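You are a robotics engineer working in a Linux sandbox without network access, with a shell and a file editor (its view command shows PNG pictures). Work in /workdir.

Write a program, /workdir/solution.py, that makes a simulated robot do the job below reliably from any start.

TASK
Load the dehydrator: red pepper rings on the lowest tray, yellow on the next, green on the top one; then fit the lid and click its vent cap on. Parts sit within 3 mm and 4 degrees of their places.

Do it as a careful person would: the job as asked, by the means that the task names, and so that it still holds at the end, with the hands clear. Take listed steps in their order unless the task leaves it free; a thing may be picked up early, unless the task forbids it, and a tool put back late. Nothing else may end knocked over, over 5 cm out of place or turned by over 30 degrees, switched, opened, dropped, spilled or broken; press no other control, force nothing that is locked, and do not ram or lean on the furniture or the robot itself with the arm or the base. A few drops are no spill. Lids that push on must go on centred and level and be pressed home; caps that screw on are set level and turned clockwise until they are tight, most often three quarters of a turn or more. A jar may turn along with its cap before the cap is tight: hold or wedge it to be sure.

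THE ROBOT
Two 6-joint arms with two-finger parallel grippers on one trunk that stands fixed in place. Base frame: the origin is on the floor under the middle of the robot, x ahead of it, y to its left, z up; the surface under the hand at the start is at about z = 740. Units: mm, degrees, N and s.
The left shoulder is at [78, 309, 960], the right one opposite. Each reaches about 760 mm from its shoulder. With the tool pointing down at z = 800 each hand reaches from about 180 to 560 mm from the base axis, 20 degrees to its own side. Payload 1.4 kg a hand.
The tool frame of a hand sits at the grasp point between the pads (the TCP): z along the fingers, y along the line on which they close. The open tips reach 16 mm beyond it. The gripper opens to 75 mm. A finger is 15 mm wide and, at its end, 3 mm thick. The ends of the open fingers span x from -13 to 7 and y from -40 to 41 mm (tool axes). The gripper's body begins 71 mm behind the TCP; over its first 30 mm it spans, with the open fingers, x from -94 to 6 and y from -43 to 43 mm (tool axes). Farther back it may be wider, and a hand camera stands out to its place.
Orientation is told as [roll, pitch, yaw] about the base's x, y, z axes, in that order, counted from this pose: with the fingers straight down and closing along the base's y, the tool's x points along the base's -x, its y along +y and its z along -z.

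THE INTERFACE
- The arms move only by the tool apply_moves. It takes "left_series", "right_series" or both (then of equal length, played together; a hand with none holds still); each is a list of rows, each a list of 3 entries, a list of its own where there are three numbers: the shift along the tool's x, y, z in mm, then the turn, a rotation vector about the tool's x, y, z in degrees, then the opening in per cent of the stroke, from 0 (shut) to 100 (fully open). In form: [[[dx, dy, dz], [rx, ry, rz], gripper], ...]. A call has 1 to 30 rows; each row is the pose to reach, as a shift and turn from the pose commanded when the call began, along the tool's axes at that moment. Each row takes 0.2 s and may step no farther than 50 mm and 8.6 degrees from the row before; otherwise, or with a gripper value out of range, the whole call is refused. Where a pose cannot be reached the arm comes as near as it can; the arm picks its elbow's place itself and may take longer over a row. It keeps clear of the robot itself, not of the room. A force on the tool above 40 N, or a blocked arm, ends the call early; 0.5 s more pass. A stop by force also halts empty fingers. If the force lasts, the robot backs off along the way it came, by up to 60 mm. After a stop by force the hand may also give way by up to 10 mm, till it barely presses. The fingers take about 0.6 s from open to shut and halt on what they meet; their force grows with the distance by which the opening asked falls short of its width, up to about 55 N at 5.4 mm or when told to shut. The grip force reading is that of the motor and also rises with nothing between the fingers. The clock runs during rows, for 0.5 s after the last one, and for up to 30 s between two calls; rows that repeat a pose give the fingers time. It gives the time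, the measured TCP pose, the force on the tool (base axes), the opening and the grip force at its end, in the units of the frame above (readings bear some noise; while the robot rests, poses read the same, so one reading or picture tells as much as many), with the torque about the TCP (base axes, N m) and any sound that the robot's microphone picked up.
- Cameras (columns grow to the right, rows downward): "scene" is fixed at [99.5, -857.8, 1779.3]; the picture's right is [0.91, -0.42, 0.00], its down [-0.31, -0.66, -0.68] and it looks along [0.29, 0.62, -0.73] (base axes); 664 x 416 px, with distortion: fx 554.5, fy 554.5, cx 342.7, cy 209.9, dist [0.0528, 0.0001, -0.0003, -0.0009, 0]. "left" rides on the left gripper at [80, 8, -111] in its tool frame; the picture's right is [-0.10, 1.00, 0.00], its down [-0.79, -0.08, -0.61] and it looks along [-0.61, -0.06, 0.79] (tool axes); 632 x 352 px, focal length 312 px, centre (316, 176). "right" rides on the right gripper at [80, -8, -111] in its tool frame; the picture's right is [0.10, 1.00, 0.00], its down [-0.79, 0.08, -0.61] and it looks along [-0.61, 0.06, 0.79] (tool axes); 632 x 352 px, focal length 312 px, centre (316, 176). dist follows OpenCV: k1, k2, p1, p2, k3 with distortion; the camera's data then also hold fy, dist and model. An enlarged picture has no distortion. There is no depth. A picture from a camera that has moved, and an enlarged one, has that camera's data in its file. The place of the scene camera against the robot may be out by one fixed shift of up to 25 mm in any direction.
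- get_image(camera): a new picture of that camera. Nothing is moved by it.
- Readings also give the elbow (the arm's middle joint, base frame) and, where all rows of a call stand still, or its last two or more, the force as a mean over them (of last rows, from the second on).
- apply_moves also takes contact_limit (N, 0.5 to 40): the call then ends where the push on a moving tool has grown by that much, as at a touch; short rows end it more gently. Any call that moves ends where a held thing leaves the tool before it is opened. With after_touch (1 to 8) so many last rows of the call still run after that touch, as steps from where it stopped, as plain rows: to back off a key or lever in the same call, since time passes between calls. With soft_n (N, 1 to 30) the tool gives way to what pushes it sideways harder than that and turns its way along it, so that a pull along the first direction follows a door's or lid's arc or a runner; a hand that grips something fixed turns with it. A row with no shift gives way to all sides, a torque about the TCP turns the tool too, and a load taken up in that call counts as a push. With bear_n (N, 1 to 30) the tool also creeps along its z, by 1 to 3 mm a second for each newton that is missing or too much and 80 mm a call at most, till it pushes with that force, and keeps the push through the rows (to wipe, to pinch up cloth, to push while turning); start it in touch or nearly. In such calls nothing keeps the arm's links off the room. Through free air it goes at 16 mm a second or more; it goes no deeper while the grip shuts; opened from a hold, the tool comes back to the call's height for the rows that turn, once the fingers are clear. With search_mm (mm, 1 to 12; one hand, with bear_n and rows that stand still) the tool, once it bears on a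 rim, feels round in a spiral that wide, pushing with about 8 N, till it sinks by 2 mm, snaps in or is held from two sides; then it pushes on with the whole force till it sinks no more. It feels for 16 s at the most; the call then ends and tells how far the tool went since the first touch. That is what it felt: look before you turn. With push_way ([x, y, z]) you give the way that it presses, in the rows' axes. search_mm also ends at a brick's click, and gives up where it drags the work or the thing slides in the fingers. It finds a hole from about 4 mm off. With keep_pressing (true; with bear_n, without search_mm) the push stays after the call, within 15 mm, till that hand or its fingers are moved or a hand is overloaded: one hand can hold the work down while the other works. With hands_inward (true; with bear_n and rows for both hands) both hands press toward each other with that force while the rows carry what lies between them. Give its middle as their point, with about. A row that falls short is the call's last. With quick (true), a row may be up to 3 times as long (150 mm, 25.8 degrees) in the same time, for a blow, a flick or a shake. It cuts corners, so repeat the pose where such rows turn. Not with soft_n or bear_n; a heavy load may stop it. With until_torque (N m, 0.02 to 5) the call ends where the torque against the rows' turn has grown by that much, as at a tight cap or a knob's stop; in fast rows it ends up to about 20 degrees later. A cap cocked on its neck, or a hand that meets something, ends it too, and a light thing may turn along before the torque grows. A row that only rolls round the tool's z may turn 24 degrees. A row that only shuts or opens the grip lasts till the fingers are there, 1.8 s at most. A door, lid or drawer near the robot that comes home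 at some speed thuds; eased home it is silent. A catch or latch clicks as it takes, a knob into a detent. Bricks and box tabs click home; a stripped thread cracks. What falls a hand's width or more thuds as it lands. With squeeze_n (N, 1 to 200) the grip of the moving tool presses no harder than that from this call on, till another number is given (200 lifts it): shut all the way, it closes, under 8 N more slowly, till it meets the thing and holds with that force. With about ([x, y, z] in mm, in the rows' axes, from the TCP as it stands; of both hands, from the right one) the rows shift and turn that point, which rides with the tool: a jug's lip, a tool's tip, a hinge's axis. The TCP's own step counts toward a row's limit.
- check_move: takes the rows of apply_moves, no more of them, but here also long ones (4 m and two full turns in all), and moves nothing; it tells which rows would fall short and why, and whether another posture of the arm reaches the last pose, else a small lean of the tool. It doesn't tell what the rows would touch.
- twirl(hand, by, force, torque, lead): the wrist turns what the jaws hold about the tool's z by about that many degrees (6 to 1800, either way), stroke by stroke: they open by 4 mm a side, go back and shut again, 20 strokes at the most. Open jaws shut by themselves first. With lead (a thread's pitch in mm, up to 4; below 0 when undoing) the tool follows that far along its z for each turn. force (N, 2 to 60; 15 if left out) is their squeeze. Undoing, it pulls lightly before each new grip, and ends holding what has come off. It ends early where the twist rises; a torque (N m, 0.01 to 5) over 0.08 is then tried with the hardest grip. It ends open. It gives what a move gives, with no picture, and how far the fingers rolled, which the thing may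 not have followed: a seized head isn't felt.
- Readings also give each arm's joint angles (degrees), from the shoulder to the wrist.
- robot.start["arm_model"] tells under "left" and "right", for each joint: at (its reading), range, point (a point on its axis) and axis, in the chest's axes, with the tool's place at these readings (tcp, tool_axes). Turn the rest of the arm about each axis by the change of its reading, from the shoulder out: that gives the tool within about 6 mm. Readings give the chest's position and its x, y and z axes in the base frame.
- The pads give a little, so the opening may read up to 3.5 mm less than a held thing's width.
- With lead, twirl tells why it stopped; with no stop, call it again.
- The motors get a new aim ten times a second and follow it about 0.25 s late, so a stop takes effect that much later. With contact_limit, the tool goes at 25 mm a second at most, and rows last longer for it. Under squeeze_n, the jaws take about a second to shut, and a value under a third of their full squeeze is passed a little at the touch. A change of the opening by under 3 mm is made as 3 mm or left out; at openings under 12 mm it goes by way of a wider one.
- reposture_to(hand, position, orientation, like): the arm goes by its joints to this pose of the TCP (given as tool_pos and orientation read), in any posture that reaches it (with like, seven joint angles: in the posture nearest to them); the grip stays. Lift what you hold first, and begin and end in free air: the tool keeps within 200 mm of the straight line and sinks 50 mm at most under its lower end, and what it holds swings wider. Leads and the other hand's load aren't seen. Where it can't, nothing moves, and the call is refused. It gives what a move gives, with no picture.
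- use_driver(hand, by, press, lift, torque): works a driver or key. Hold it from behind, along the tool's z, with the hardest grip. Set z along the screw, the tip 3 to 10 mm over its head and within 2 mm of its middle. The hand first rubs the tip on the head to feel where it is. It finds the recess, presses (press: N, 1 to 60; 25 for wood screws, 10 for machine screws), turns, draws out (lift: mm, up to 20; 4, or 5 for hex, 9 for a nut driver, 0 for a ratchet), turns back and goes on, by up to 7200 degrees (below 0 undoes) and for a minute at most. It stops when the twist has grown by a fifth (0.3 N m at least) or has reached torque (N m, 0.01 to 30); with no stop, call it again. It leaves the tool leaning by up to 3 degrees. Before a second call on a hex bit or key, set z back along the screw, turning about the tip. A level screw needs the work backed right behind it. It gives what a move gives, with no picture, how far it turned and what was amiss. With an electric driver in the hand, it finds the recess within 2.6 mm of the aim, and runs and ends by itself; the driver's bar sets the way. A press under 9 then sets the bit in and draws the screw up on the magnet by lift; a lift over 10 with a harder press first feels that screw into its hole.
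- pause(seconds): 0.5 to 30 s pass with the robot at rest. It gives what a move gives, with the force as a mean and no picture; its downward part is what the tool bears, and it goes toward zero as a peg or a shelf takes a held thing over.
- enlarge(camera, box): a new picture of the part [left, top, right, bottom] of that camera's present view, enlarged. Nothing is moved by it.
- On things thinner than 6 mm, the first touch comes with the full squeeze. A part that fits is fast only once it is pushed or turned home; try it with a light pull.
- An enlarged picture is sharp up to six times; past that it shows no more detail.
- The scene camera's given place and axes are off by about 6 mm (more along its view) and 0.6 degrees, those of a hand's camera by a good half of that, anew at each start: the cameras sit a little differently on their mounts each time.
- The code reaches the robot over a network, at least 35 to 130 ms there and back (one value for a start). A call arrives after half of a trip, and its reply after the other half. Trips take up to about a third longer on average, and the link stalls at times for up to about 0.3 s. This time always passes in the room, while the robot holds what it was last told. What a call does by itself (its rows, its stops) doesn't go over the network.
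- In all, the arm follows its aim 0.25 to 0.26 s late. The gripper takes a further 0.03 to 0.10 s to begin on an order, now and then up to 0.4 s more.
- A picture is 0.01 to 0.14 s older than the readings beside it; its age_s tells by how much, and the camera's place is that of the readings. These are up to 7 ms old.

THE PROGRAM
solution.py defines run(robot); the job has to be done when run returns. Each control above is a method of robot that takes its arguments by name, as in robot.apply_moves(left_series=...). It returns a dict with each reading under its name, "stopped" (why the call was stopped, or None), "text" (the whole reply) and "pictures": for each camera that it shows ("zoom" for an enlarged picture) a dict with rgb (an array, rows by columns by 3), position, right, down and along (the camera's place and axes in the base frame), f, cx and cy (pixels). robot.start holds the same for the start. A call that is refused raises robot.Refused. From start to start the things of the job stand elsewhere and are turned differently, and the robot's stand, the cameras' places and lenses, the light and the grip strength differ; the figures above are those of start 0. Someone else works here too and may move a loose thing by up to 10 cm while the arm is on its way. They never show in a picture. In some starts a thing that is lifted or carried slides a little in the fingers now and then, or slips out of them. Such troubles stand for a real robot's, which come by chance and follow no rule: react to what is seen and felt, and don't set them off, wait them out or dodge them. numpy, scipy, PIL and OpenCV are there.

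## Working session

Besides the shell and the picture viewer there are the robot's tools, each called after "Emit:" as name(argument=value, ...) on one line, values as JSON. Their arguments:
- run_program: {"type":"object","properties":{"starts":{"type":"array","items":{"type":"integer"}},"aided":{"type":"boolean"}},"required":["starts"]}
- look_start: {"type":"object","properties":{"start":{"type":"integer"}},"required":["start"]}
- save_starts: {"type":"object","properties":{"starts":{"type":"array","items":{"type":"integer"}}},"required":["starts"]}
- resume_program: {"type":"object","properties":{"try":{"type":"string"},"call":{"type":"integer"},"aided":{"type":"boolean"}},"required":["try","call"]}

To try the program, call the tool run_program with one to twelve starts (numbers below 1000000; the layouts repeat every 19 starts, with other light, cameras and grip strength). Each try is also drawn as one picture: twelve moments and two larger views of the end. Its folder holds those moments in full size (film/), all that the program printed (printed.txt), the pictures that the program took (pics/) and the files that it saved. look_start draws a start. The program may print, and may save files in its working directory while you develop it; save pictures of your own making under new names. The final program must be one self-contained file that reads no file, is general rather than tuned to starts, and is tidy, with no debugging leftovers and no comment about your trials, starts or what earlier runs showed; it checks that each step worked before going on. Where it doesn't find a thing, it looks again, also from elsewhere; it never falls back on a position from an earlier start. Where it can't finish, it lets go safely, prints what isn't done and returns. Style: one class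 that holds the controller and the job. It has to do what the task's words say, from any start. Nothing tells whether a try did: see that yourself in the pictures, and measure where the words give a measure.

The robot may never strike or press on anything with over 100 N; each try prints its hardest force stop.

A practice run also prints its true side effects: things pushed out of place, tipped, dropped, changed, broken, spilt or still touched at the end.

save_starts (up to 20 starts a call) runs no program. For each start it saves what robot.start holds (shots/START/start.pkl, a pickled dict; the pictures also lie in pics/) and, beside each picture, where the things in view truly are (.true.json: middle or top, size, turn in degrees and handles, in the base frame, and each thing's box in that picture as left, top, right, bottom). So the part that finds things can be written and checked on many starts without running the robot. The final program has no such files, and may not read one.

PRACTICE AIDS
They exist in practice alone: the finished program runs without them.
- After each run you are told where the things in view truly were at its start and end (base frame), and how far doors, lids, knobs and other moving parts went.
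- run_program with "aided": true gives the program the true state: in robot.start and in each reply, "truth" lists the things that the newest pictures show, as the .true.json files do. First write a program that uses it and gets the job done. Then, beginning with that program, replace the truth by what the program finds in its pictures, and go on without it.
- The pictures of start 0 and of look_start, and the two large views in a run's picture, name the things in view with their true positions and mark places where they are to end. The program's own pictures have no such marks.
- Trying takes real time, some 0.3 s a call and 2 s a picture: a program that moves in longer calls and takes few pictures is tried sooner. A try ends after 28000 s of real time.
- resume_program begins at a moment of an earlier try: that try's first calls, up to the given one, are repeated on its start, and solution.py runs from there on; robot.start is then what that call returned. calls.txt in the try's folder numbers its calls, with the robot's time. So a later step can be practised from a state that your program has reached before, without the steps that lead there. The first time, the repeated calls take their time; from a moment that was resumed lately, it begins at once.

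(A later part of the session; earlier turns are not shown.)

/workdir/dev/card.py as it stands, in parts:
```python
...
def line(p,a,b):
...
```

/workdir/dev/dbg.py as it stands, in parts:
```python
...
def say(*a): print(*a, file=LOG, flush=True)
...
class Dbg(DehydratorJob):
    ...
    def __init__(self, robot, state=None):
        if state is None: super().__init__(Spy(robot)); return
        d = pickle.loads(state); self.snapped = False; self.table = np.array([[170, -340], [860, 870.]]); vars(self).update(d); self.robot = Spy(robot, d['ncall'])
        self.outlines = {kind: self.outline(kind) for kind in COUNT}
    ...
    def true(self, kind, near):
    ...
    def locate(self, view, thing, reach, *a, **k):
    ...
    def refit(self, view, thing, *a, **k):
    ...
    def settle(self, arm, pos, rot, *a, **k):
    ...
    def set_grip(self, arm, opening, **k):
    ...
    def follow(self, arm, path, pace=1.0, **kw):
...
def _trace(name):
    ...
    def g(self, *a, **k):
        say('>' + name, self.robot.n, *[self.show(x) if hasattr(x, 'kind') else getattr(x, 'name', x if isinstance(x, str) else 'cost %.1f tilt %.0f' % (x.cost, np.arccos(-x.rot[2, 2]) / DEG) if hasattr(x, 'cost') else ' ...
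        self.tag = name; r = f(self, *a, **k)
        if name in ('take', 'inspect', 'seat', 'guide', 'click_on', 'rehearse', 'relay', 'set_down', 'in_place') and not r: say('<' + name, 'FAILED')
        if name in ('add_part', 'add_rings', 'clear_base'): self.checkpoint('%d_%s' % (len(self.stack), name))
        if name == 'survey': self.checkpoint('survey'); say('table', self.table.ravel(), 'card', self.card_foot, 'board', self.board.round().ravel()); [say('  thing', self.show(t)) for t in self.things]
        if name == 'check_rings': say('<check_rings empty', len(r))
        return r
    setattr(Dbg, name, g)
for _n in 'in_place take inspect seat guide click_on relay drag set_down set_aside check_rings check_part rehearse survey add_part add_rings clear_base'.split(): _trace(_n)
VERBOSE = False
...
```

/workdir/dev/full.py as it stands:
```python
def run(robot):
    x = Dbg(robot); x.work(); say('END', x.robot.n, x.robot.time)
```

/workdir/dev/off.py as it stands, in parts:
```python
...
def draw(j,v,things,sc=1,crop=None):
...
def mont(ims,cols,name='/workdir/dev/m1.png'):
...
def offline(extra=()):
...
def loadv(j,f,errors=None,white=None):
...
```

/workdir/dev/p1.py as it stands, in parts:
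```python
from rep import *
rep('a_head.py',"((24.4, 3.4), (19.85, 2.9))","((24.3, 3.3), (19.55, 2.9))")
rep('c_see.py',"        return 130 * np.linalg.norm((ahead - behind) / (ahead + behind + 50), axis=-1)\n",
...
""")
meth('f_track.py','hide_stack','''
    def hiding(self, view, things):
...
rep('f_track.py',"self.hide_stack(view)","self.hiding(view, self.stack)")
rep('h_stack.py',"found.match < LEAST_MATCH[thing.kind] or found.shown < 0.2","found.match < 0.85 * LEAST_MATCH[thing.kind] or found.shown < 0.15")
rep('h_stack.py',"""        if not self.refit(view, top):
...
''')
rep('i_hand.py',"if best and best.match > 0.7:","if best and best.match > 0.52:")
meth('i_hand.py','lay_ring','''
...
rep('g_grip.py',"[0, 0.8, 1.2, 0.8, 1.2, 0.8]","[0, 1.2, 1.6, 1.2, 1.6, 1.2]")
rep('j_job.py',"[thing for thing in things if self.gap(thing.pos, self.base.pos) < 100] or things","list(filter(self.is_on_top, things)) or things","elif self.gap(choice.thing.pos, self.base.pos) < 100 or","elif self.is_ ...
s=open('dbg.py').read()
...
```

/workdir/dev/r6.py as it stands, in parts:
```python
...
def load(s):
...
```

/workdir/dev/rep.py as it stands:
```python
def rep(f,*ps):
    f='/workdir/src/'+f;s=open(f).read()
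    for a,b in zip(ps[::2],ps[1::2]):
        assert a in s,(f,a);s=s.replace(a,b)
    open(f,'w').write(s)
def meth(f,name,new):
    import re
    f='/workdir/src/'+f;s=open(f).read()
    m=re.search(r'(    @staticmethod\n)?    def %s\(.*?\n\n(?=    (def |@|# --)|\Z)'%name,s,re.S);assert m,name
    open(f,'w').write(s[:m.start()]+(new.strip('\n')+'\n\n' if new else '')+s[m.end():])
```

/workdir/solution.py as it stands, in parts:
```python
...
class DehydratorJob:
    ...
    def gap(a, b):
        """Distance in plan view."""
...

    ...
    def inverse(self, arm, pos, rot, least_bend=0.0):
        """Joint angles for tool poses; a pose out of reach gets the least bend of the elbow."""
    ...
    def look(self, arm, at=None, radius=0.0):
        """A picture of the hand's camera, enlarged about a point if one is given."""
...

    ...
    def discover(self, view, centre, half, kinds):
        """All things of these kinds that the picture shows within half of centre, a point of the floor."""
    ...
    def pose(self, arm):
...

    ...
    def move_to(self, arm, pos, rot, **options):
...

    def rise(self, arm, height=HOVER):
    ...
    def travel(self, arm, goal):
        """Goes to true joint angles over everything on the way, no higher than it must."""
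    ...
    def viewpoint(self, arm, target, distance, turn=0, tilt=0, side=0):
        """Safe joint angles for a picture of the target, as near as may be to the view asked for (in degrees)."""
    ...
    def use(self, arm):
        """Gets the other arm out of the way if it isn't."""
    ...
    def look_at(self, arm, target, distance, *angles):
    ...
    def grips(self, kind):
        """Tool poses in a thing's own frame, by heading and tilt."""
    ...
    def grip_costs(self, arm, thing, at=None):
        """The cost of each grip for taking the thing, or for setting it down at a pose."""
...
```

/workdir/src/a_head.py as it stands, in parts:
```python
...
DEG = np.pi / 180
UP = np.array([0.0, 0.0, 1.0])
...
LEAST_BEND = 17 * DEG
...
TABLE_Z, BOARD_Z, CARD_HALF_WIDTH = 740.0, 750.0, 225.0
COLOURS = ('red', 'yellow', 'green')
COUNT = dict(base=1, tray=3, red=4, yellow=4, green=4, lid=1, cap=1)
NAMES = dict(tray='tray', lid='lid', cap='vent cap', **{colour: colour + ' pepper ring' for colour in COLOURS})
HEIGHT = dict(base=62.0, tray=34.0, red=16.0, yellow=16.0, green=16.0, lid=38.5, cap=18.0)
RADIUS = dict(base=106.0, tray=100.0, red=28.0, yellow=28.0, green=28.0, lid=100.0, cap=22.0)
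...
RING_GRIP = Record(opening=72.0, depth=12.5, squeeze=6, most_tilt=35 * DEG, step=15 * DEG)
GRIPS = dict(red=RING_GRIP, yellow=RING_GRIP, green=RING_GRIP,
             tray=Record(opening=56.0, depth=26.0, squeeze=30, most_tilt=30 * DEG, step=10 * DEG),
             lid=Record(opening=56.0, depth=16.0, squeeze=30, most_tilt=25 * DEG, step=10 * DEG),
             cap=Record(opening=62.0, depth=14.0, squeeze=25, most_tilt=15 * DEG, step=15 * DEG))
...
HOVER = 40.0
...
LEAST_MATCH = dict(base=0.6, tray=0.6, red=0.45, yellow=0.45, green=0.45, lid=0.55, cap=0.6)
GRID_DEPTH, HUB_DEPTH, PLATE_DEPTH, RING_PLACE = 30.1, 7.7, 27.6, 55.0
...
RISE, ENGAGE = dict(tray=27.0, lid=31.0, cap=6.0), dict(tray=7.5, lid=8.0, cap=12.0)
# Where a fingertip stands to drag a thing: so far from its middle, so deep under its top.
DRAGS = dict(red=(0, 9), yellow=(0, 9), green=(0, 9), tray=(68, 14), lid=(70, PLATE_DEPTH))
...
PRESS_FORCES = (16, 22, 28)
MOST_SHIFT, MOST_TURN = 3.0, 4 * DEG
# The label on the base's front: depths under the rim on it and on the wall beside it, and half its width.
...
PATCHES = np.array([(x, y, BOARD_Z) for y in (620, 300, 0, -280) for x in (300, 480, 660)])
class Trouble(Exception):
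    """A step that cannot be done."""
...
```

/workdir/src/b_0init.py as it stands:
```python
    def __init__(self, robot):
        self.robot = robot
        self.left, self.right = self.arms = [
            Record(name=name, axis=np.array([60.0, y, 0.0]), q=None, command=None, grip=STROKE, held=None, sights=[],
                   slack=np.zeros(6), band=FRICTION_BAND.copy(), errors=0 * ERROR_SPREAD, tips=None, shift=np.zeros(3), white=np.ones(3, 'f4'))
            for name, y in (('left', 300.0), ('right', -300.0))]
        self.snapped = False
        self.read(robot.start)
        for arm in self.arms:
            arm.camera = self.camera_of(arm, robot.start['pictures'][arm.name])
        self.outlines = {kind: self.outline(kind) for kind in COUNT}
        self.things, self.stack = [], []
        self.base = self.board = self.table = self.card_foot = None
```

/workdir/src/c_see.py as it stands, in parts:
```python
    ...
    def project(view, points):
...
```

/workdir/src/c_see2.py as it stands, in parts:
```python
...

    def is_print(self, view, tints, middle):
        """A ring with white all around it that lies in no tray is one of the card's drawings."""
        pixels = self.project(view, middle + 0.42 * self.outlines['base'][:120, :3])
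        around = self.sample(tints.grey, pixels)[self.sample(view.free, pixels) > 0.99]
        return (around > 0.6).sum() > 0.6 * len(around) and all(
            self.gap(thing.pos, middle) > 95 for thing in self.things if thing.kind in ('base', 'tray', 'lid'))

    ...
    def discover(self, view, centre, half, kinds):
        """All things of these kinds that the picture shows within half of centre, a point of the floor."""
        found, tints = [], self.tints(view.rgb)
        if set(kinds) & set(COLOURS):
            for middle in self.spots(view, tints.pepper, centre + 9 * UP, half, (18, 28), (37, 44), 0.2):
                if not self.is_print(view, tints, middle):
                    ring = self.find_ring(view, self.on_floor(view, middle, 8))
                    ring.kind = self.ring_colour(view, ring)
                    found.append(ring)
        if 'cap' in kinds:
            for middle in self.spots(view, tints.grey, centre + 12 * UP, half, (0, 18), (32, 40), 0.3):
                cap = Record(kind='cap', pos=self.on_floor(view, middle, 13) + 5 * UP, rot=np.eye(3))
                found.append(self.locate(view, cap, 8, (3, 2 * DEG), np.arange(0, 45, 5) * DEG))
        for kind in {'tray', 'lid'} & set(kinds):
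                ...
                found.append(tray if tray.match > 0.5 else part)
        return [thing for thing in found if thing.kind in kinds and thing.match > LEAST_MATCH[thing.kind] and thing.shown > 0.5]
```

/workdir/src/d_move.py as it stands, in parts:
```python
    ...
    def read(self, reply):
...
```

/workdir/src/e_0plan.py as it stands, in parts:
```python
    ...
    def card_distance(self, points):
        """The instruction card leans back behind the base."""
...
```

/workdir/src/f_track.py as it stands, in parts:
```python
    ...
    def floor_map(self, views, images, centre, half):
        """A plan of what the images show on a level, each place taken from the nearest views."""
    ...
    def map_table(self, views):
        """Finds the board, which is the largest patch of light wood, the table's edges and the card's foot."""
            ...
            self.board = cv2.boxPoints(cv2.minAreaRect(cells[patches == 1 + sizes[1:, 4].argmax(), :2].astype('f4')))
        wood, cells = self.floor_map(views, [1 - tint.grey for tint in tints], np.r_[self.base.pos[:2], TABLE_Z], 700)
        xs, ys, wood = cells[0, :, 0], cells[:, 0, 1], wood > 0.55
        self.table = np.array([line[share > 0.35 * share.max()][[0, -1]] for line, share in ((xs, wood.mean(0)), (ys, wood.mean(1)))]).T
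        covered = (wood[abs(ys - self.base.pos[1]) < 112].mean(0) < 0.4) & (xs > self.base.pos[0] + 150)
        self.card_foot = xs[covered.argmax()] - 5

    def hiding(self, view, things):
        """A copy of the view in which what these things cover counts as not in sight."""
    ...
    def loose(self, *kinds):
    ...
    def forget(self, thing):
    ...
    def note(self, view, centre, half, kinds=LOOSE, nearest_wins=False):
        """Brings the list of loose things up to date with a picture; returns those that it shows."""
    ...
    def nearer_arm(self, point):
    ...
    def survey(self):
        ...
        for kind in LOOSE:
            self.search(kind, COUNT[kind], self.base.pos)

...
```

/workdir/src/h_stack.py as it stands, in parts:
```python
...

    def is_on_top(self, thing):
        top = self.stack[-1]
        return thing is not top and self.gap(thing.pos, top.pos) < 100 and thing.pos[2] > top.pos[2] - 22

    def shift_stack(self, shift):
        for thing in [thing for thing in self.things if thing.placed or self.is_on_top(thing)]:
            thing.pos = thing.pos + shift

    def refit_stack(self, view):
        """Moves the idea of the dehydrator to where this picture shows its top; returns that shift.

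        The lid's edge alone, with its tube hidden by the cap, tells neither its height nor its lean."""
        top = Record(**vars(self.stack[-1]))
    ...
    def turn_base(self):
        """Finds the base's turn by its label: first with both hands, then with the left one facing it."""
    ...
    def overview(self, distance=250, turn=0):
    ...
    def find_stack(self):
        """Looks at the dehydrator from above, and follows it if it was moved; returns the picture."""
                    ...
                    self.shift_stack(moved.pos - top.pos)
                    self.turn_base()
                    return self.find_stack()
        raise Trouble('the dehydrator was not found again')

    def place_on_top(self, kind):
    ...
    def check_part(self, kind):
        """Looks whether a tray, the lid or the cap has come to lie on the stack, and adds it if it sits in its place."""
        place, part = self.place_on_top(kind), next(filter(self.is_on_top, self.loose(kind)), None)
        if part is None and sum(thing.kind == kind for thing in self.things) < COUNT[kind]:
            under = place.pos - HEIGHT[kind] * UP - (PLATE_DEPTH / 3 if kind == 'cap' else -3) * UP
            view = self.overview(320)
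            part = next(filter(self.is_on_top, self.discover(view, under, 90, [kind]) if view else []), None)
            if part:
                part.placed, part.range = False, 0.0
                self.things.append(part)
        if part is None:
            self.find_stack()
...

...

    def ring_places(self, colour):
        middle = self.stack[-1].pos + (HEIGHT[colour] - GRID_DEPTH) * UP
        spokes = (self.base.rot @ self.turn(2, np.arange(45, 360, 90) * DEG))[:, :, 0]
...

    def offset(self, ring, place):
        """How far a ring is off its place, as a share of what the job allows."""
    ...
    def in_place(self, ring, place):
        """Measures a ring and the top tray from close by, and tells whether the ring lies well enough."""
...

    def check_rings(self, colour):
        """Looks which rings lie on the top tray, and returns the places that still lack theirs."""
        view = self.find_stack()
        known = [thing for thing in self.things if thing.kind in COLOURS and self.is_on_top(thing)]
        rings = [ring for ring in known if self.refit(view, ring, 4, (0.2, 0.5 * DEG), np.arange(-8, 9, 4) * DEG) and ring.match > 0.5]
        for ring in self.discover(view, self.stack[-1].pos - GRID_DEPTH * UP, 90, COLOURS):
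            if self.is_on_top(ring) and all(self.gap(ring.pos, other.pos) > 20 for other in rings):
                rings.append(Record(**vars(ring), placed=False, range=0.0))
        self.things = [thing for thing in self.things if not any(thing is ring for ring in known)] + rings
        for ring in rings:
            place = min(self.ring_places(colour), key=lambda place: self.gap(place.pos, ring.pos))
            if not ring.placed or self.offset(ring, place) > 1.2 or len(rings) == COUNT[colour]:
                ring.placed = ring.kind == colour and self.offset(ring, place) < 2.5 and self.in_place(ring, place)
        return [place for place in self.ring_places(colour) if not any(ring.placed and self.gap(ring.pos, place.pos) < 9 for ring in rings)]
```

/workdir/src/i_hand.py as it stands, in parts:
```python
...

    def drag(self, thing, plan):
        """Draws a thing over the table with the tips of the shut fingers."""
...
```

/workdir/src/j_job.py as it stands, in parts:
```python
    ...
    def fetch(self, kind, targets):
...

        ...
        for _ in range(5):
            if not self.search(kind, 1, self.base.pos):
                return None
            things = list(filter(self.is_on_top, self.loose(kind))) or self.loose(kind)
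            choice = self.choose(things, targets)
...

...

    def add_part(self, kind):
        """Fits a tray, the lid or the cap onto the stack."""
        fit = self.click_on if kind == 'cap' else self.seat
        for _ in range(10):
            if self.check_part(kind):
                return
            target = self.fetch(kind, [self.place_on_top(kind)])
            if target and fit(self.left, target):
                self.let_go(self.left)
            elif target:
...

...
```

```bash
cd /workdir/dev && cat > r8.py <<'E'
from off import *
g,j=offline();globals().update(g)
ims=[]
P=np.array([252,-260,756.])
for k in list(range(18,44)):
    f='/workdir/runs/026_start13/v%03d.pkl'%k;v=loadv(j,f);p=j.project(v,P)
    if 0<p[0]<632 and 0<p[1]<352 and v.pos[1]<0 or k==43:
        im=draw(j,v,[P,np.array([671,419,756.])]);cv2.putText(im,str(k),(4,14),0,.5,(255,255,0));ims.append(im)
print(len(ims));mont(ims[:3]+ims[-1:],2)
E
python3 r8.py
```

```text
3
```

View /workdir/dev/m1.png

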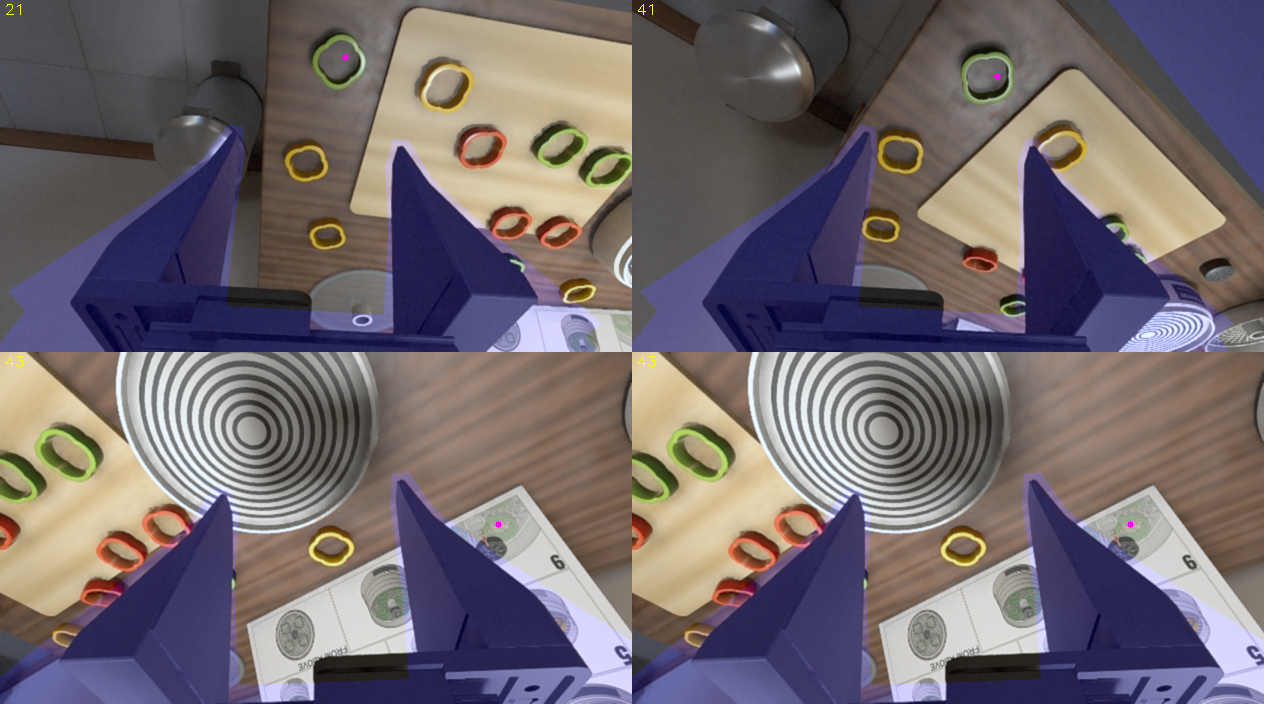

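```bash
cd /workdir/dev && cat > r9.py <<'E'
from off import *
g,j=offline();globals().update(g)
for d in sorted(glob.glob('/workdir/runs/026_start*')+glob.glob('/workdir/runs/025_start[12]')):
    st=pickle.load(open(d+'/ck_survey.pkl','rb'));L=None;B=None
    for f in sorted(glob.glob(d+'/v*.pkl')):
        for t in pickle.load(open(f,'rb'))['truth'] or []:
            if 'leaflet' in t['name']: L=t
            if 'base' in t['name']: B=t
        if L and B: break
    o=st['base'].pos[:2]-B['centre'][:2]
    print(d[-7:],'foot-base %.0f'%(st['card_foot']-st['base'].pos[0]),'foot-front %.0f'%(st['card_foot']-st['table'][0,0]),'table',(st['table'][1]-st['table'][0]).round(),'mid-base y %.0f'%(st['table'][:,1].mean()-st['base'].pos[1]),L and (np.array(L['centre'])-B['centre'],L['size'],L['yaw'],L['tilt'],(L['centre'][0]+o[0]-st['card_foot']).round()))
E
python3 r9.py
```

```text
_start1 foot-base 231 foot-front 495 table [ 700. 1228.] mid-base y 2 None
_start2 foot-base 203 foot-front 491 table [ 692. 1224.] mid-base y 0 None
_start0 foot-base 231 foot-front 499 table [ 696. 1224.] mid-base y 4 None
start10 foot-base 251 foot-front 499 table [ 696. 1224.] mid-base y 4 None
start11 foot-base 239 foot-front 503 table [ 700. 1236.] mid-base y 2 None
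start12 foot-base 239 foot-front 507 table [ 700. 1232.] mid-base y 4 None
start13 foot-base 227 foot-front 495 table [ 700. 1236.] mid-base y 2 (array([324., -33., 102.]), [420.0, 193.0, 265.0], -89.0, 0, np.float64(97.0))
start15 foot-base 183 foot-front 455 table [ 708. 1232.] mid-base y 0 None
_start3 foot-base 231 foot-front 495 table [ 680. 1228.] mid-base y 2 None
_start5 foot-base 227 foot-front 495 table [ 684. 1220.] mid-base y 2 None
_start6 foot-base 235 foot-front 495 table [ 680. 1224.] mid-base y 4 None
_start7 foot-base 147 foot-front 507 table [ 688. 1224.] mid-base y 8 None
_start8 foot-base 235 foot-front 499 table [ 692. 1224.] mid-base y -16 None
_start9 foot-base 183 foot-front 491 table [ 688. 1224.] mid-base y 16 None
```

```bash
cd /workdir/dev && cat > r10.py <<'E'
from off import *
g,j=offline();globals().update(g)
ims=[]
for s in (7,9,15,2,10,13):
    d=glob.glob('/workdir/runs/02[56]_start%d'%s)[-1];st=pickle.load(open(d+'/ck_survey.pkl','rb'));vars(j).update(st)
    V=[]
    for f in sorted(glob.glob(d+'/v*.pkl'))[:45]:
        v=loadv(j,f)
        if v.tag=='survey' and len(V)<12: V.append(v)
    c=np.r_[j.base.pos[:2]+(150,0),740];im=np.dstack([j.floor_map(V,[v.rgb[...,k].copy() for v in V],c,400)[0] for k in range(3)])
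    im=cv2.resize(np.clip(im*1.3,0,255).astype('u1'),None,fx=2,fy=2);x=int((j.card_foot-c[0]+400)/2);cv2.line(im,(x,88),(x,312),(255,0,0));ims.append(im)
mont(ims,3)
E
python3 r10.py
```

```text
(no output)
```

View /workdir/dev/m1.png

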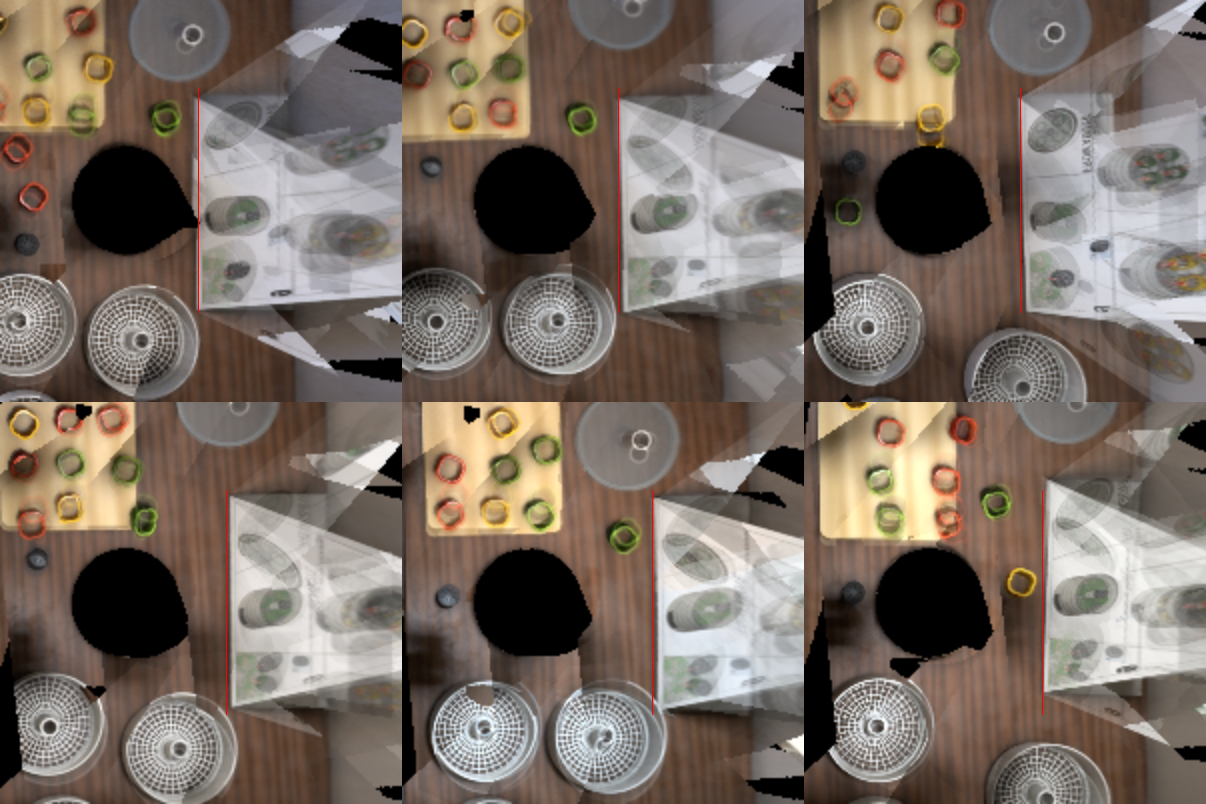

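```bash
cd /workdir/dev && python3 - <<'E'
from rep import *
meth('c_see2.py','is_print','''
    def is_print(self, view, middle):
        """Whether the line of sight to a point meets the card, which has drawings of the parts."""
        return self.card_distance(np.linspace(view.pos, middle, 20)).min() < 8
''')
rep('c_see2.py',"if not self.is_print(view, tints, middle):","if not self.is_print(view, middle):",
"""        return [thing for thing in found if thing.kind in kinds and thing.match > LEAST_MATCH[thing.kind] and thing.shown > 0.5]""",
"""        return [thing for thing in found if thing.kind in kinds and thing.match > LEAST_MATCH[thing.kind] and thing.shown > 0.5
                and not self.is_print(view, thing.pos)]""")
rep('f_track.py',"""        wood, cells = self.floor_map(views, [1 - tint.grey for tint in tints], np.r_[self.base.pos[:2], TABLE_Z], 700)
        xs, ys, wood = cells[0, :, 0], cells[:, 0, 1], wood > 0.55""","""        grey, cells = self.floor_map(views, [tint.grey - 0.45 for tint in tints], np.r_[self.base.pos[:2], TABLE_Z], 700)
        xs, ys, wood = cells[0, :, 0], cells[:, 0, 1], grey < 0""",
"""        covered = (wood[abs(ys - self.base.pos[1]) < 112].mean(0) < 0.4) & (xs > self.base.pos[0] + 150)""",
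"""        covered = ((grey > 0)[abs(ys - self.base.pos[1]) < 112].mean(0) > 0.6) & (xs > self.base.pos[0] + RADIUS['base'] + 10)""")
E
cat > r11.py <<'E'
from off import *
g,j=offline();globals().update(g)
for d in sorted(glob.glob('/workdir/runs/026_start*')):
    st=pickle.load(open(d+'/ck_survey.pkl','rb'));vars(j).update(st);V=[]
    for f in sorted(glob.glob(d+'/v*.pkl'))[:45]:
        v=loadv(j,f)
        if v.tag=='survey' and len(V)<12: V.append(v)
    j.map_table(V);print(d[-2:],round(j.card_foot-st['card_foot']),(j.table-st['table']).round().ravel(),end=' | ')
E
python3 r11.py; echo
cat > r12.py <<'E'
# ring measurements against the truth, from the logs
import re,sys,glob,numpy as np
np.set_printoptions(precision=1,suppress=True,floatmode='fixed')
N=r'\[([^\]]*)\]';V=lambda s:np.array(s.split(),float)
for d in sorted(glob.glob('/workdir/runs/%s*'%sys.argv[1])):
    L=open(d+'/log.txt').read().split('\n');print(d[-12:]);E=[]
    for i,l in enumerate(L):
        m=re.match(r'>in_place (\d+) (\w+) '+N+r' yaw (\S+) lean \S+ \w+ '+N+r' yaw (\S+)',l)
        if not m: continue
        R=[re.match(r'\s+refit v(\d+) \w+ '+N+r' yaw (\S+) lean \S+ d '+N+r' m (\S+) s (\S+) (FAIL)? ?\| true '+N+r' (\S+)',x) for x in L[i+1:i+3]]
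        if not all(R): print('  ',m[1],'tray not seen');continue
        t,r=R;place=V(m[5])+V(t[4]);off=(V(r[2])-place)[:2];dy=(float(r[3])-float(m[6])+45)%90-45
        toff=(V(r[8])-V(t[8])-(place-V(t[2])))[:2];ty=(float(r[9])-float(m[6])+45)%90-45;bad=L[i+3].startswith('<in_place')
        E.append(np.r_[off-toff,dy-ty])
        if bad: print('  ',m[1],m[2],'seen',off,'%.1f'%dy,'true',toff,'%.1f'%ty,'m',t[5],r[5],'at',(place-V(t[2]))[:2].round())
    if E: print('   error mean',np.mean(E,0),'sd',np.std(E,0),len(E))
E
python3 r12.py 025
```

```text
t0 0 [0. 0. 0. 0.] | 10 0 [0. 0. 0. 0.] | 11 0 [0. 0. 0. 0.] | 12 0 [0. 0. 0. 0.] | 13 0 [0. 0. 0. 0.] | 15 0 [0. 0. 0. 0.] | t3 0 [0. 0. 0. 0.] | t5 0 [0. 0. 0. 0.] | t6 0 [0. 0. 0. 0.] | t7 -12 [0. 0. 0. 0.] | t8 0 [0. 0. 0. 0.] | t9 0 [0. 0. 0. 0.] | 
s/025_start0
   323 red seen [-0.1  2.3] -1.8 true [0.5 1.8] -1.5 m 0.88 0.62 at [38.0 39.0]
   348 red seen [-2.1  0.0] 0.8 true [-0.6 -0.1] 0.5 m 0.88 0.56 at [39.0 39.0]
   408 red seen [-1.9  3.1] 1.9 true [-0.5  2.7] 0.5 m 0.88 0.58 at [38.0 39.0]
   490 tray not seen
   492 red seen [ 0.3 -2.3] -1.2 true [-0.2 -2.4] -2.5 m 0.93 0.58 at [ 39.0 -39.0]
   534 red seen [-1.3  1.8] 1.2 true [-1.2  1.5] 0.5 m 0.89 0.63 at [ 39.0 -38.0]
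   error mean [-0.4 -0.2  0.7] sd [0.6 0.6 0.5] 20
s/025_start1
   150 red seen [-1.8 -0.2] 0.7 true [-1.5  0.3] 0.5 m 0.89 0.62 at [-38.0 -39.0]
   293 red seen [0.6 2.6] -0.7 true [0.5 2.7] -1.5 m 0.88 0.56 at [38.0 39.0]
   605 green seen [-2.0 -0.2] -2.0 true [-1.8  0.4] -2.5 m 0.90 0.52 at [-39.0  39.0]
   error mean [ 0.1 -0.4  0.7] sd [0.6 0.5 0.6] 27
s/025_start2
   161 red seen [-2.2  0.1] -1.0 true [-2.3 -0.1] -1.0 m 0.91 0.67 at [-37.0 -41.0]
   192 red seen [-2.1 -0.0] -0.4 true [-0.9 -0.2] 0.0 m 0.90 0.65 at [ 41.0 -37.0]
   689 green seen [2.2 3.9] 2.9 true [2.1 4.2] 3.0 m 0.85 0.53 at [37.0 41.0]
   error mean [-0.3 -0.2 -0.1] sd [0.4 0.3 0.5] 27
s/025_start6
   184 red seen [-0.7 -1.6] 0.8 true [-0.4 -1.7] 1.5 m 0.92 0.65 at [-39.0 -39.0]
   error mean [ 0.4  0.1 -0.6] sd [0.4 0.3 0.2] 8
```

```bash
cd /workdir/dev && cat > r13.py <<'E'
from off import *
import collections
g,j=offline();globals().update(g)
ims=[]
for run in sys.argv[1:]:
    R=collections.defaultdict(list)
    for f in sorted(glob.glob('/workdir/runs/%s/v*.pkl'%run))[:380]:
        d=pickle.load(open(f,'rb'))
        if d['tag'] not in('check_rings','check_part') or not d['truth'] or d['pic']['f']>400: continue
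        v=loadv(j,f);j.things,j.stack=d['things'],d['stack'];top=j.stack[-1]
        if any(j.is_on_top(t) and RADIUS[t.kind]>50 for t in j.things): continue
        r=j.locate(j.hiding(v,[t for t in j.things if j.is_on_top(t)]),top,6,(4,4*DEG))
        T=[np.array(t['centre'])+HEIGHT[top.kind]/2*UP for t in v.truth if top.kind in t['name']]
        if not T or r.match<.6: continue
        t=min(T,key=lambda t:np.linalg.norm(t-r.pos));R[len(j.stack)].append(np.r_[r.pos-t,r.rot[:2,2]/DEG,r.shown])
        if len(R[len(j.stack)])==2 and len(j.stack) in(2,4) and len(ims)<4: ims.append(draw(j,v,[]))
    for k,x in R.items(): print(run,k,len(x),np.mean(x,0),np.std(x,0)[:5])
mont(ims,2)
E
python3 r13.py 025_start1 025_start2 025_start0 025_start6
```

```text
025_start1 1 1 [ 6.76  7.65  0.06 -0.03 -0.04  0.87] [0. 0. 0. 0. 0.]
025_start1 2 8 [ 6.72  7.31 -0.16  0.08 -0.06  0.59] [0.17 0.66 0.2  0.05 0.03]
025_start1 3 7 [ 7.11  7.21 -0.38 -0.04 -0.02  0.58] [0.48 0.83 0.23 0.11 0.03]
025_start1 4 7 [ 5.89  8.02  0.06  0.05 -0.04  0.54] [0.24 0.75 0.19 0.07 0.02]
025_start2 1 1 [-5.39 -2.47 -0.23  0.09  0.03  0.86] [0. 0. 0. 0. 0.]
025_start2 2 8 [-4.97 -1.52 -0.23  0.2   0.08  0.6 ] [0.2  0.53 0.22 0.08 0.03]
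025_start2 3 7 [-4.21 -1.02 -0.21  0.1   0.06  0.57] [0.13 0.7  0.18 0.06 0.05]
025_start2 4 7 [-3.98 -1.52 -0.23  0.01 -0.01  0.56] [0.25 0.55 0.28 0.07 0.05]
025_start0 1 1 [-12.09   7.34  -1.25  -0.03   0.09   0.82] [0. 0. 0. 0. 0.]
025_start0 2 13 [-12.25   5.83  -0.8    0.04   0.06   0.55] [0.61 0.87 0.54 0.1  0.04]
025_start0 3 17 [-12.57   6.74  -0.68   0.02   0.02   0.38] [2.71 2.88 1.2  0.24 0.37]
025_start6 1 1 [ 9.57 -1.66  0.09 -0.01  0.04  0.88] [0. 0. 0. 0. 0.]
025_start6 2 9 [ 9.28 -2.12 -0.07 -0.01 -0.02  0.61] [0.27 0.62 0.24 0.06 0.05]
```

View /workdir/dev/m1.png

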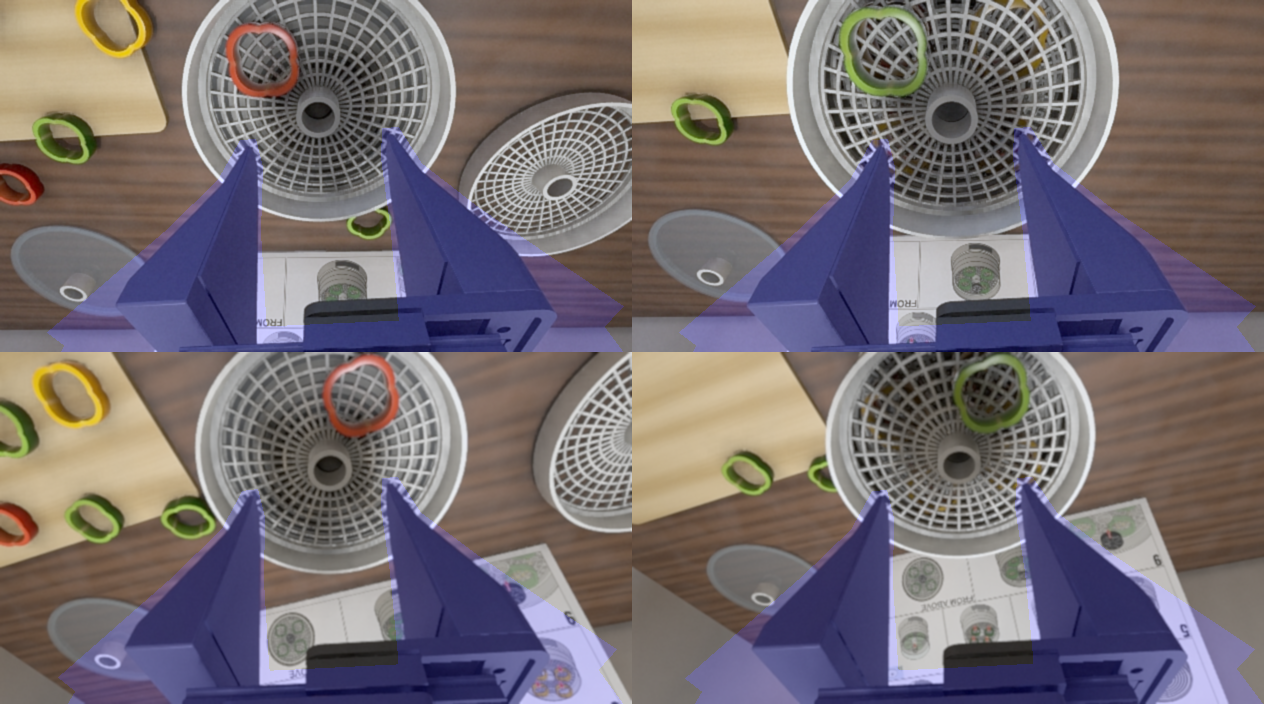

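```bash
cd /workdir && cat dev/q27.py; for s in 1 2 0; do python3 dev/q27.py 025_start$s | cut -c1-200 | head -24; done
```

```text
import pickle,glob,sys
last={}
for f in sorted(glob.glob('/workdir/runs/%s*/v*.pkl'%sys.argv[1])):
    d=pickle.load(open(f,'rb'))
    for t in d['truth'] or []:
        if ('tray' in t['name'] or 'base' in t['name'] or 'lid' in t['name']) and (t['centre'][2]>800 or 'base' in t['name']) and not d['arm'].held:
            k=(t['name'],round(t['centre'][2]/13.5));c=(tuple(t['centre']),t['yaw'])
            if last.get(k)!=c: print(f[-8:-4],d['tag'],t['name'],c);last[k]=c
v001  dehydrator base ((413.0, 318.0, 771.0), -90.0)
v049 check_part drying tray ((413.0, 319.0, 812.0), -50.0)
v097 check_rings drying tray ((413.0, 318.0, 812.0), -50.0)
v167 check_part drying tray ((413.0, 318.0, 839.0), -20.0)
v257 check_part drying tray ((414.0, 318.0, 866.0), -140.0)
v001  dehydrator base ((440.0, 220.0, 771.0), -87.0)
v044 check_part drying tray ((439.0, 219.0, 812.0), -67.0)
v155 check_part drying tray ((440.0, 218.0, 839.0), -57.0)
v255 check_part drying tray ((441.0, 218.0, 866.0), -47.0)
v001  dehydrator base ((513.0, 168.0, 771.0), -90.0)
v074 check_part drying tray ((512.0, 168.0, 812.0), -40.0)
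v265 check_part drying tray ((513.0, 167.0, 839.0), -60.0)
```

```bash
cd /workdir/dev && python3 - <<'E'
from rep import *
rep('a_head.py',"MOST_SHIFT, MOST_TURN = 3.0, 4 * DEG","MOST_SHIFT, MOST_TURN, MOST_DRIFT, PLAY = 3.0, 4 * DEG, 1.3, 1.6",
"# Where a fingertip stands","""# How deep under the top of the stack a thing that has come to lie on it has its foot.
FOOT_DEPTH = dict(tray=4.0, lid=4.5, cap=21.0, **dict.fromkeys(COLOURS, GRID_DEPTH))
# Where a fingertip stands""")
rep('b_0init.py',"self.base = self.board = self.table = self.card_foot = None","self.base = self.board = self.table = self.card_foot = self.gauge = None\n        self.drift = np.zeros(3)")
meth('h_stack.py','is_on_top','''
    def is_on_top(self, thing):
        top = self.stack[-1]
        return self.gap(thing.pos, top.pos) < 100 and thing.pos[2] - top.pos[2] > (15 if RADIUS[thing.kind] > 50 else -22) and thing is not top

    def note_top(self, view, kinds):
        """Adds those things to the list that the picture shows on top of the stack."""
        for found in self.discover(view, self.stack[-1].pos - FOOT_DEPTH[kinds[0]] * UP, 90, kinds) if view else ():
            known = [thing for thing in self.things if thing.kind in kinds and self.is_on_top(thing)]
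            if self.is_on_top(found) and all(self.gap(found.pos, thing.pos) > 20 for thing in known):
                self.things.append(Record(**vars(found), placed=False, range=0.0))
''')
rep('h_stack.py',"""                    self.turn_base()
""","""                    self.turn_base()
                    self.gauge = None
""",
"""        place, part = self.place_on_top(kind), next(filter(self.is_on_top, self.loose(kind)), None)
        if part is None and sum(thing.kind == kind for thing in self.things) < COUNT[kind]:
            under = place.pos - HEIGHT[kind] * UP - (PLATE_DEPTH / 3 if kind == 'cap' else -3) * UP
            view = self.overview(320)
            part = next(filter(self.is_on_top, self.discover(view, under, 90, [kind]) if view else []), None)
            if part:
                part.placed, part.range = False, 0.0
                self.things.append(part)
""","""        if sum(thing.kind == kind for thing in self.things) < COUNT[kind]:
            self.note_top(self.overview(320), [kind])
        place, part = self.place_on_top(kind), next(filter(self.is_on_top, self.loose(kind)), None)
""",
"""    def ring_places(self, colour):
        middle = self.stack[-1].pos + (HEIGHT[colour] - GRID_DEPTH) * UP""",
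'''    def measure_drift(self):
        """Finds how far the play of the parts has let the top of the stack wander off the base's axis.

        All these pictures are taken from one pose, reached the same way, so the arm's errors cancel."""
        arm, top = self.left, Record(**vars(self.stack[-1]))
        self.gauge = self.gauge or Record(q=self.viewpoint(arm, self.base.pos + (-12, 0, 100), 240, 0, -4), axis=None)
        self.use(arm)
        self.travel(arm, self.gauge.q + 2 * DEG)
        self.follow(arm, [self.gauge.q], pace=0.3)
        seen = self.refit(self.look(arm, top.pos, RADIUS[top.kind] + 12), top)
        if seen and (self.gauge.axis is None or self.gap(top.pos, self.gauge.axis) > PLAY * len(self.stack)):
            self.gauge.axis = top.pos
        self.drift = (top.pos - self.gauge.axis) * (1, 1, 0) if seen else np.zeros(3)

    def ring_places(self, colour):
        middle = self.stack[-1].pos - self.drift / 2 + (HEIGHT[colour] - GRID_DEPTH) * UP''')
meth('h_stack.py','check_rings','''
    def check_rings(self, colour):
        """Looks which rings lie on the top tray, and returns the places that still lack theirs."""
        def on_tray():
            return [thing for thing in self.things if thing.kind in COLOURS and self.is_on_top(thing)]

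        view, turns = self.find_stack(), np.arange(-8, 9, 4) * DEG
        unseen = [ring for ring in on_tray() if not (self.refit(view, ring, 4, (0.2, 0.5 * DEG), turns) and ring.match > 0.5)]
        for ring in unseen:
            self.forget(ring)
        self.note_top(view, COLOURS)
        self.things += [ring for ring in unseen if ring.placed and all(self.gap(ring.pos, other.pos) > 45 for other in on_tray())]
        rings = on_tray()
        for ring in rings:
            place = min(self.ring_places(colour), key=lambda place: self.gap(place.pos, ring.pos))
            if not ring.placed or self.offset(ring, place) > 1.2 or len(rings) == COUNT[colour]:
                ring.placed = ring.kind == colour and self.offset(ring, place) < 2.5 and self.in_place(ring, place)
        return [place for place in self.ring_places(colour) if not any(ring.placed and self.gap(ring.pos, place.pos) < 9 for ring in rings)]
''')
meth('f_track.py','search','''
    def search(self, kind, count):
        """Looks from ever new sides, first at the stack and near it, till so many loose things of the kind are known."""
        for turn in (35, -35) if len(self.stack) > 1 else ():
            if len(self.loose(kind)) < count:
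                self.note_top(self.overview(300, turn), COLOURS if kind in COLOURS else [kind])
        for turn, patch in itertools.product((30, -30, 5), sorted(PATCHES, key=lambda patch: self.gap(patch, self.base.pos))):
            view = len(self.loose(kind)) < count and self.look_at(self.nearer_arm(patch), patch, 330, turn)
            if view:
                self.note(view, patch, 250)
        return len(self.loose(kind)) >= count
''')
rep('f_track.py',"self.search(kind, COUNT[kind], self.base.pos)","self.search(kind, COUNT[kind])")
rep('j_job.py',"""            if not self.search(kind, 1, self.base.pos):
                return None
""","""            if not self.search(kind, 1):
                raise Trouble(f'a {NAMES[kind]} was not found')
""",
"""        for _ in range(10):
            if self.check_part(kind):
                return
""","""        for _ in range(10):
            if self.check_part(kind):
                return self.centre_top()
            if self.gauge is None:
                self.measure_drift()
""",
'''    def add_part(self, kind):''','''    def centre_top(self):
        """Nudges the top of the stack onto the base's axis if it is off."""
        self.measure_drift()
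        for _ in range(3):
            if np.linalg.norm(self.drift) > MOST_DRIFT:
                self.nudge(self.left, -self.drift)
                self.measure_drift()

    def add_part(self, kind):''')
rep('i_hand.py','''    def drag(self, thing, plan):''','''    def nudge(self, arm, shift):
        """Shifts the top of the stack within its play: the fingers shut on it about the place where it should be."""
        top = self.stack[-1]
        pos, rot = self.grips(top.kind)
        askew = abs(np.cross((top.rot @ rot)[..., 1], shift / np.linalg.norm(shift))[..., 2])
        cost = self.grip_costs(arm, top) + 12 * askew
        best = np.unravel_index(cost.argmin(), cost.shape)
        if cost[best] == np.inf:
            return
        offset, rot, arm.grip = top.rot @ pos[best] + shift, top.rot @ rot[best], GRIPS[top.kind].opening
        self.travel(arm, self.inverse(arm, top.pos + offset + HOVER * UP, rot, LEAST_BEND))
        for height in (15, 3, 3, 3, 3):
            if self.refit_stack(self.look(arm)) is None:
                break
            if self.pose(arm)[0][2] > top.pos[2] + offset[2] + height + 6:
                self.move_to(arm, top.pos + offset + height * UP, rot)
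            elif not self.settle(arm, top.pos + offset + height * UP, rot, (1.8, 1.8, 0.3, 10, 10, 10), tries=3):
                self.set_grip(arm, 0, squeeze_n=RING_GRIP.squeeze)
                self.set_grip(arm, GRIPS[top.kind].opening)
                break
        self.rise(arm)

    def drag(self, thing, plan):''')
s=open('dbg.py').read()
s=s.replace("self.snapped = False; self.table","self.snapped = False; self.gauge = None; self.drift = np.zeros(3); self.table")
s=s.replace("        if name == 'check_rings':","        if name == 'measure_drift': t = self.true(self.stack[-1].kind, self.stack[-1].pos); b = self.true('base', self.base.pos); say('<drift', self.stack[-1].kind, self.drift[:2], t and b and (t.pos - b.pos)[:2])\n        if name == 'check_rings':")
s=s.replace("'in_place take","'nudge measure_drift in_place take")
open('dbg.py','w').write(s)
E
cd ..; sed -i "s/say('END', x.robot.n, x.robot.time)/say('END', x.robot.n, x.robot.time, time.process_time())/" dev/full.py; ./mk.sh full; python3 -m pyflakes solution.py 2>&1 | head
```

```text
built
python3.13: No module named pyflakes
```

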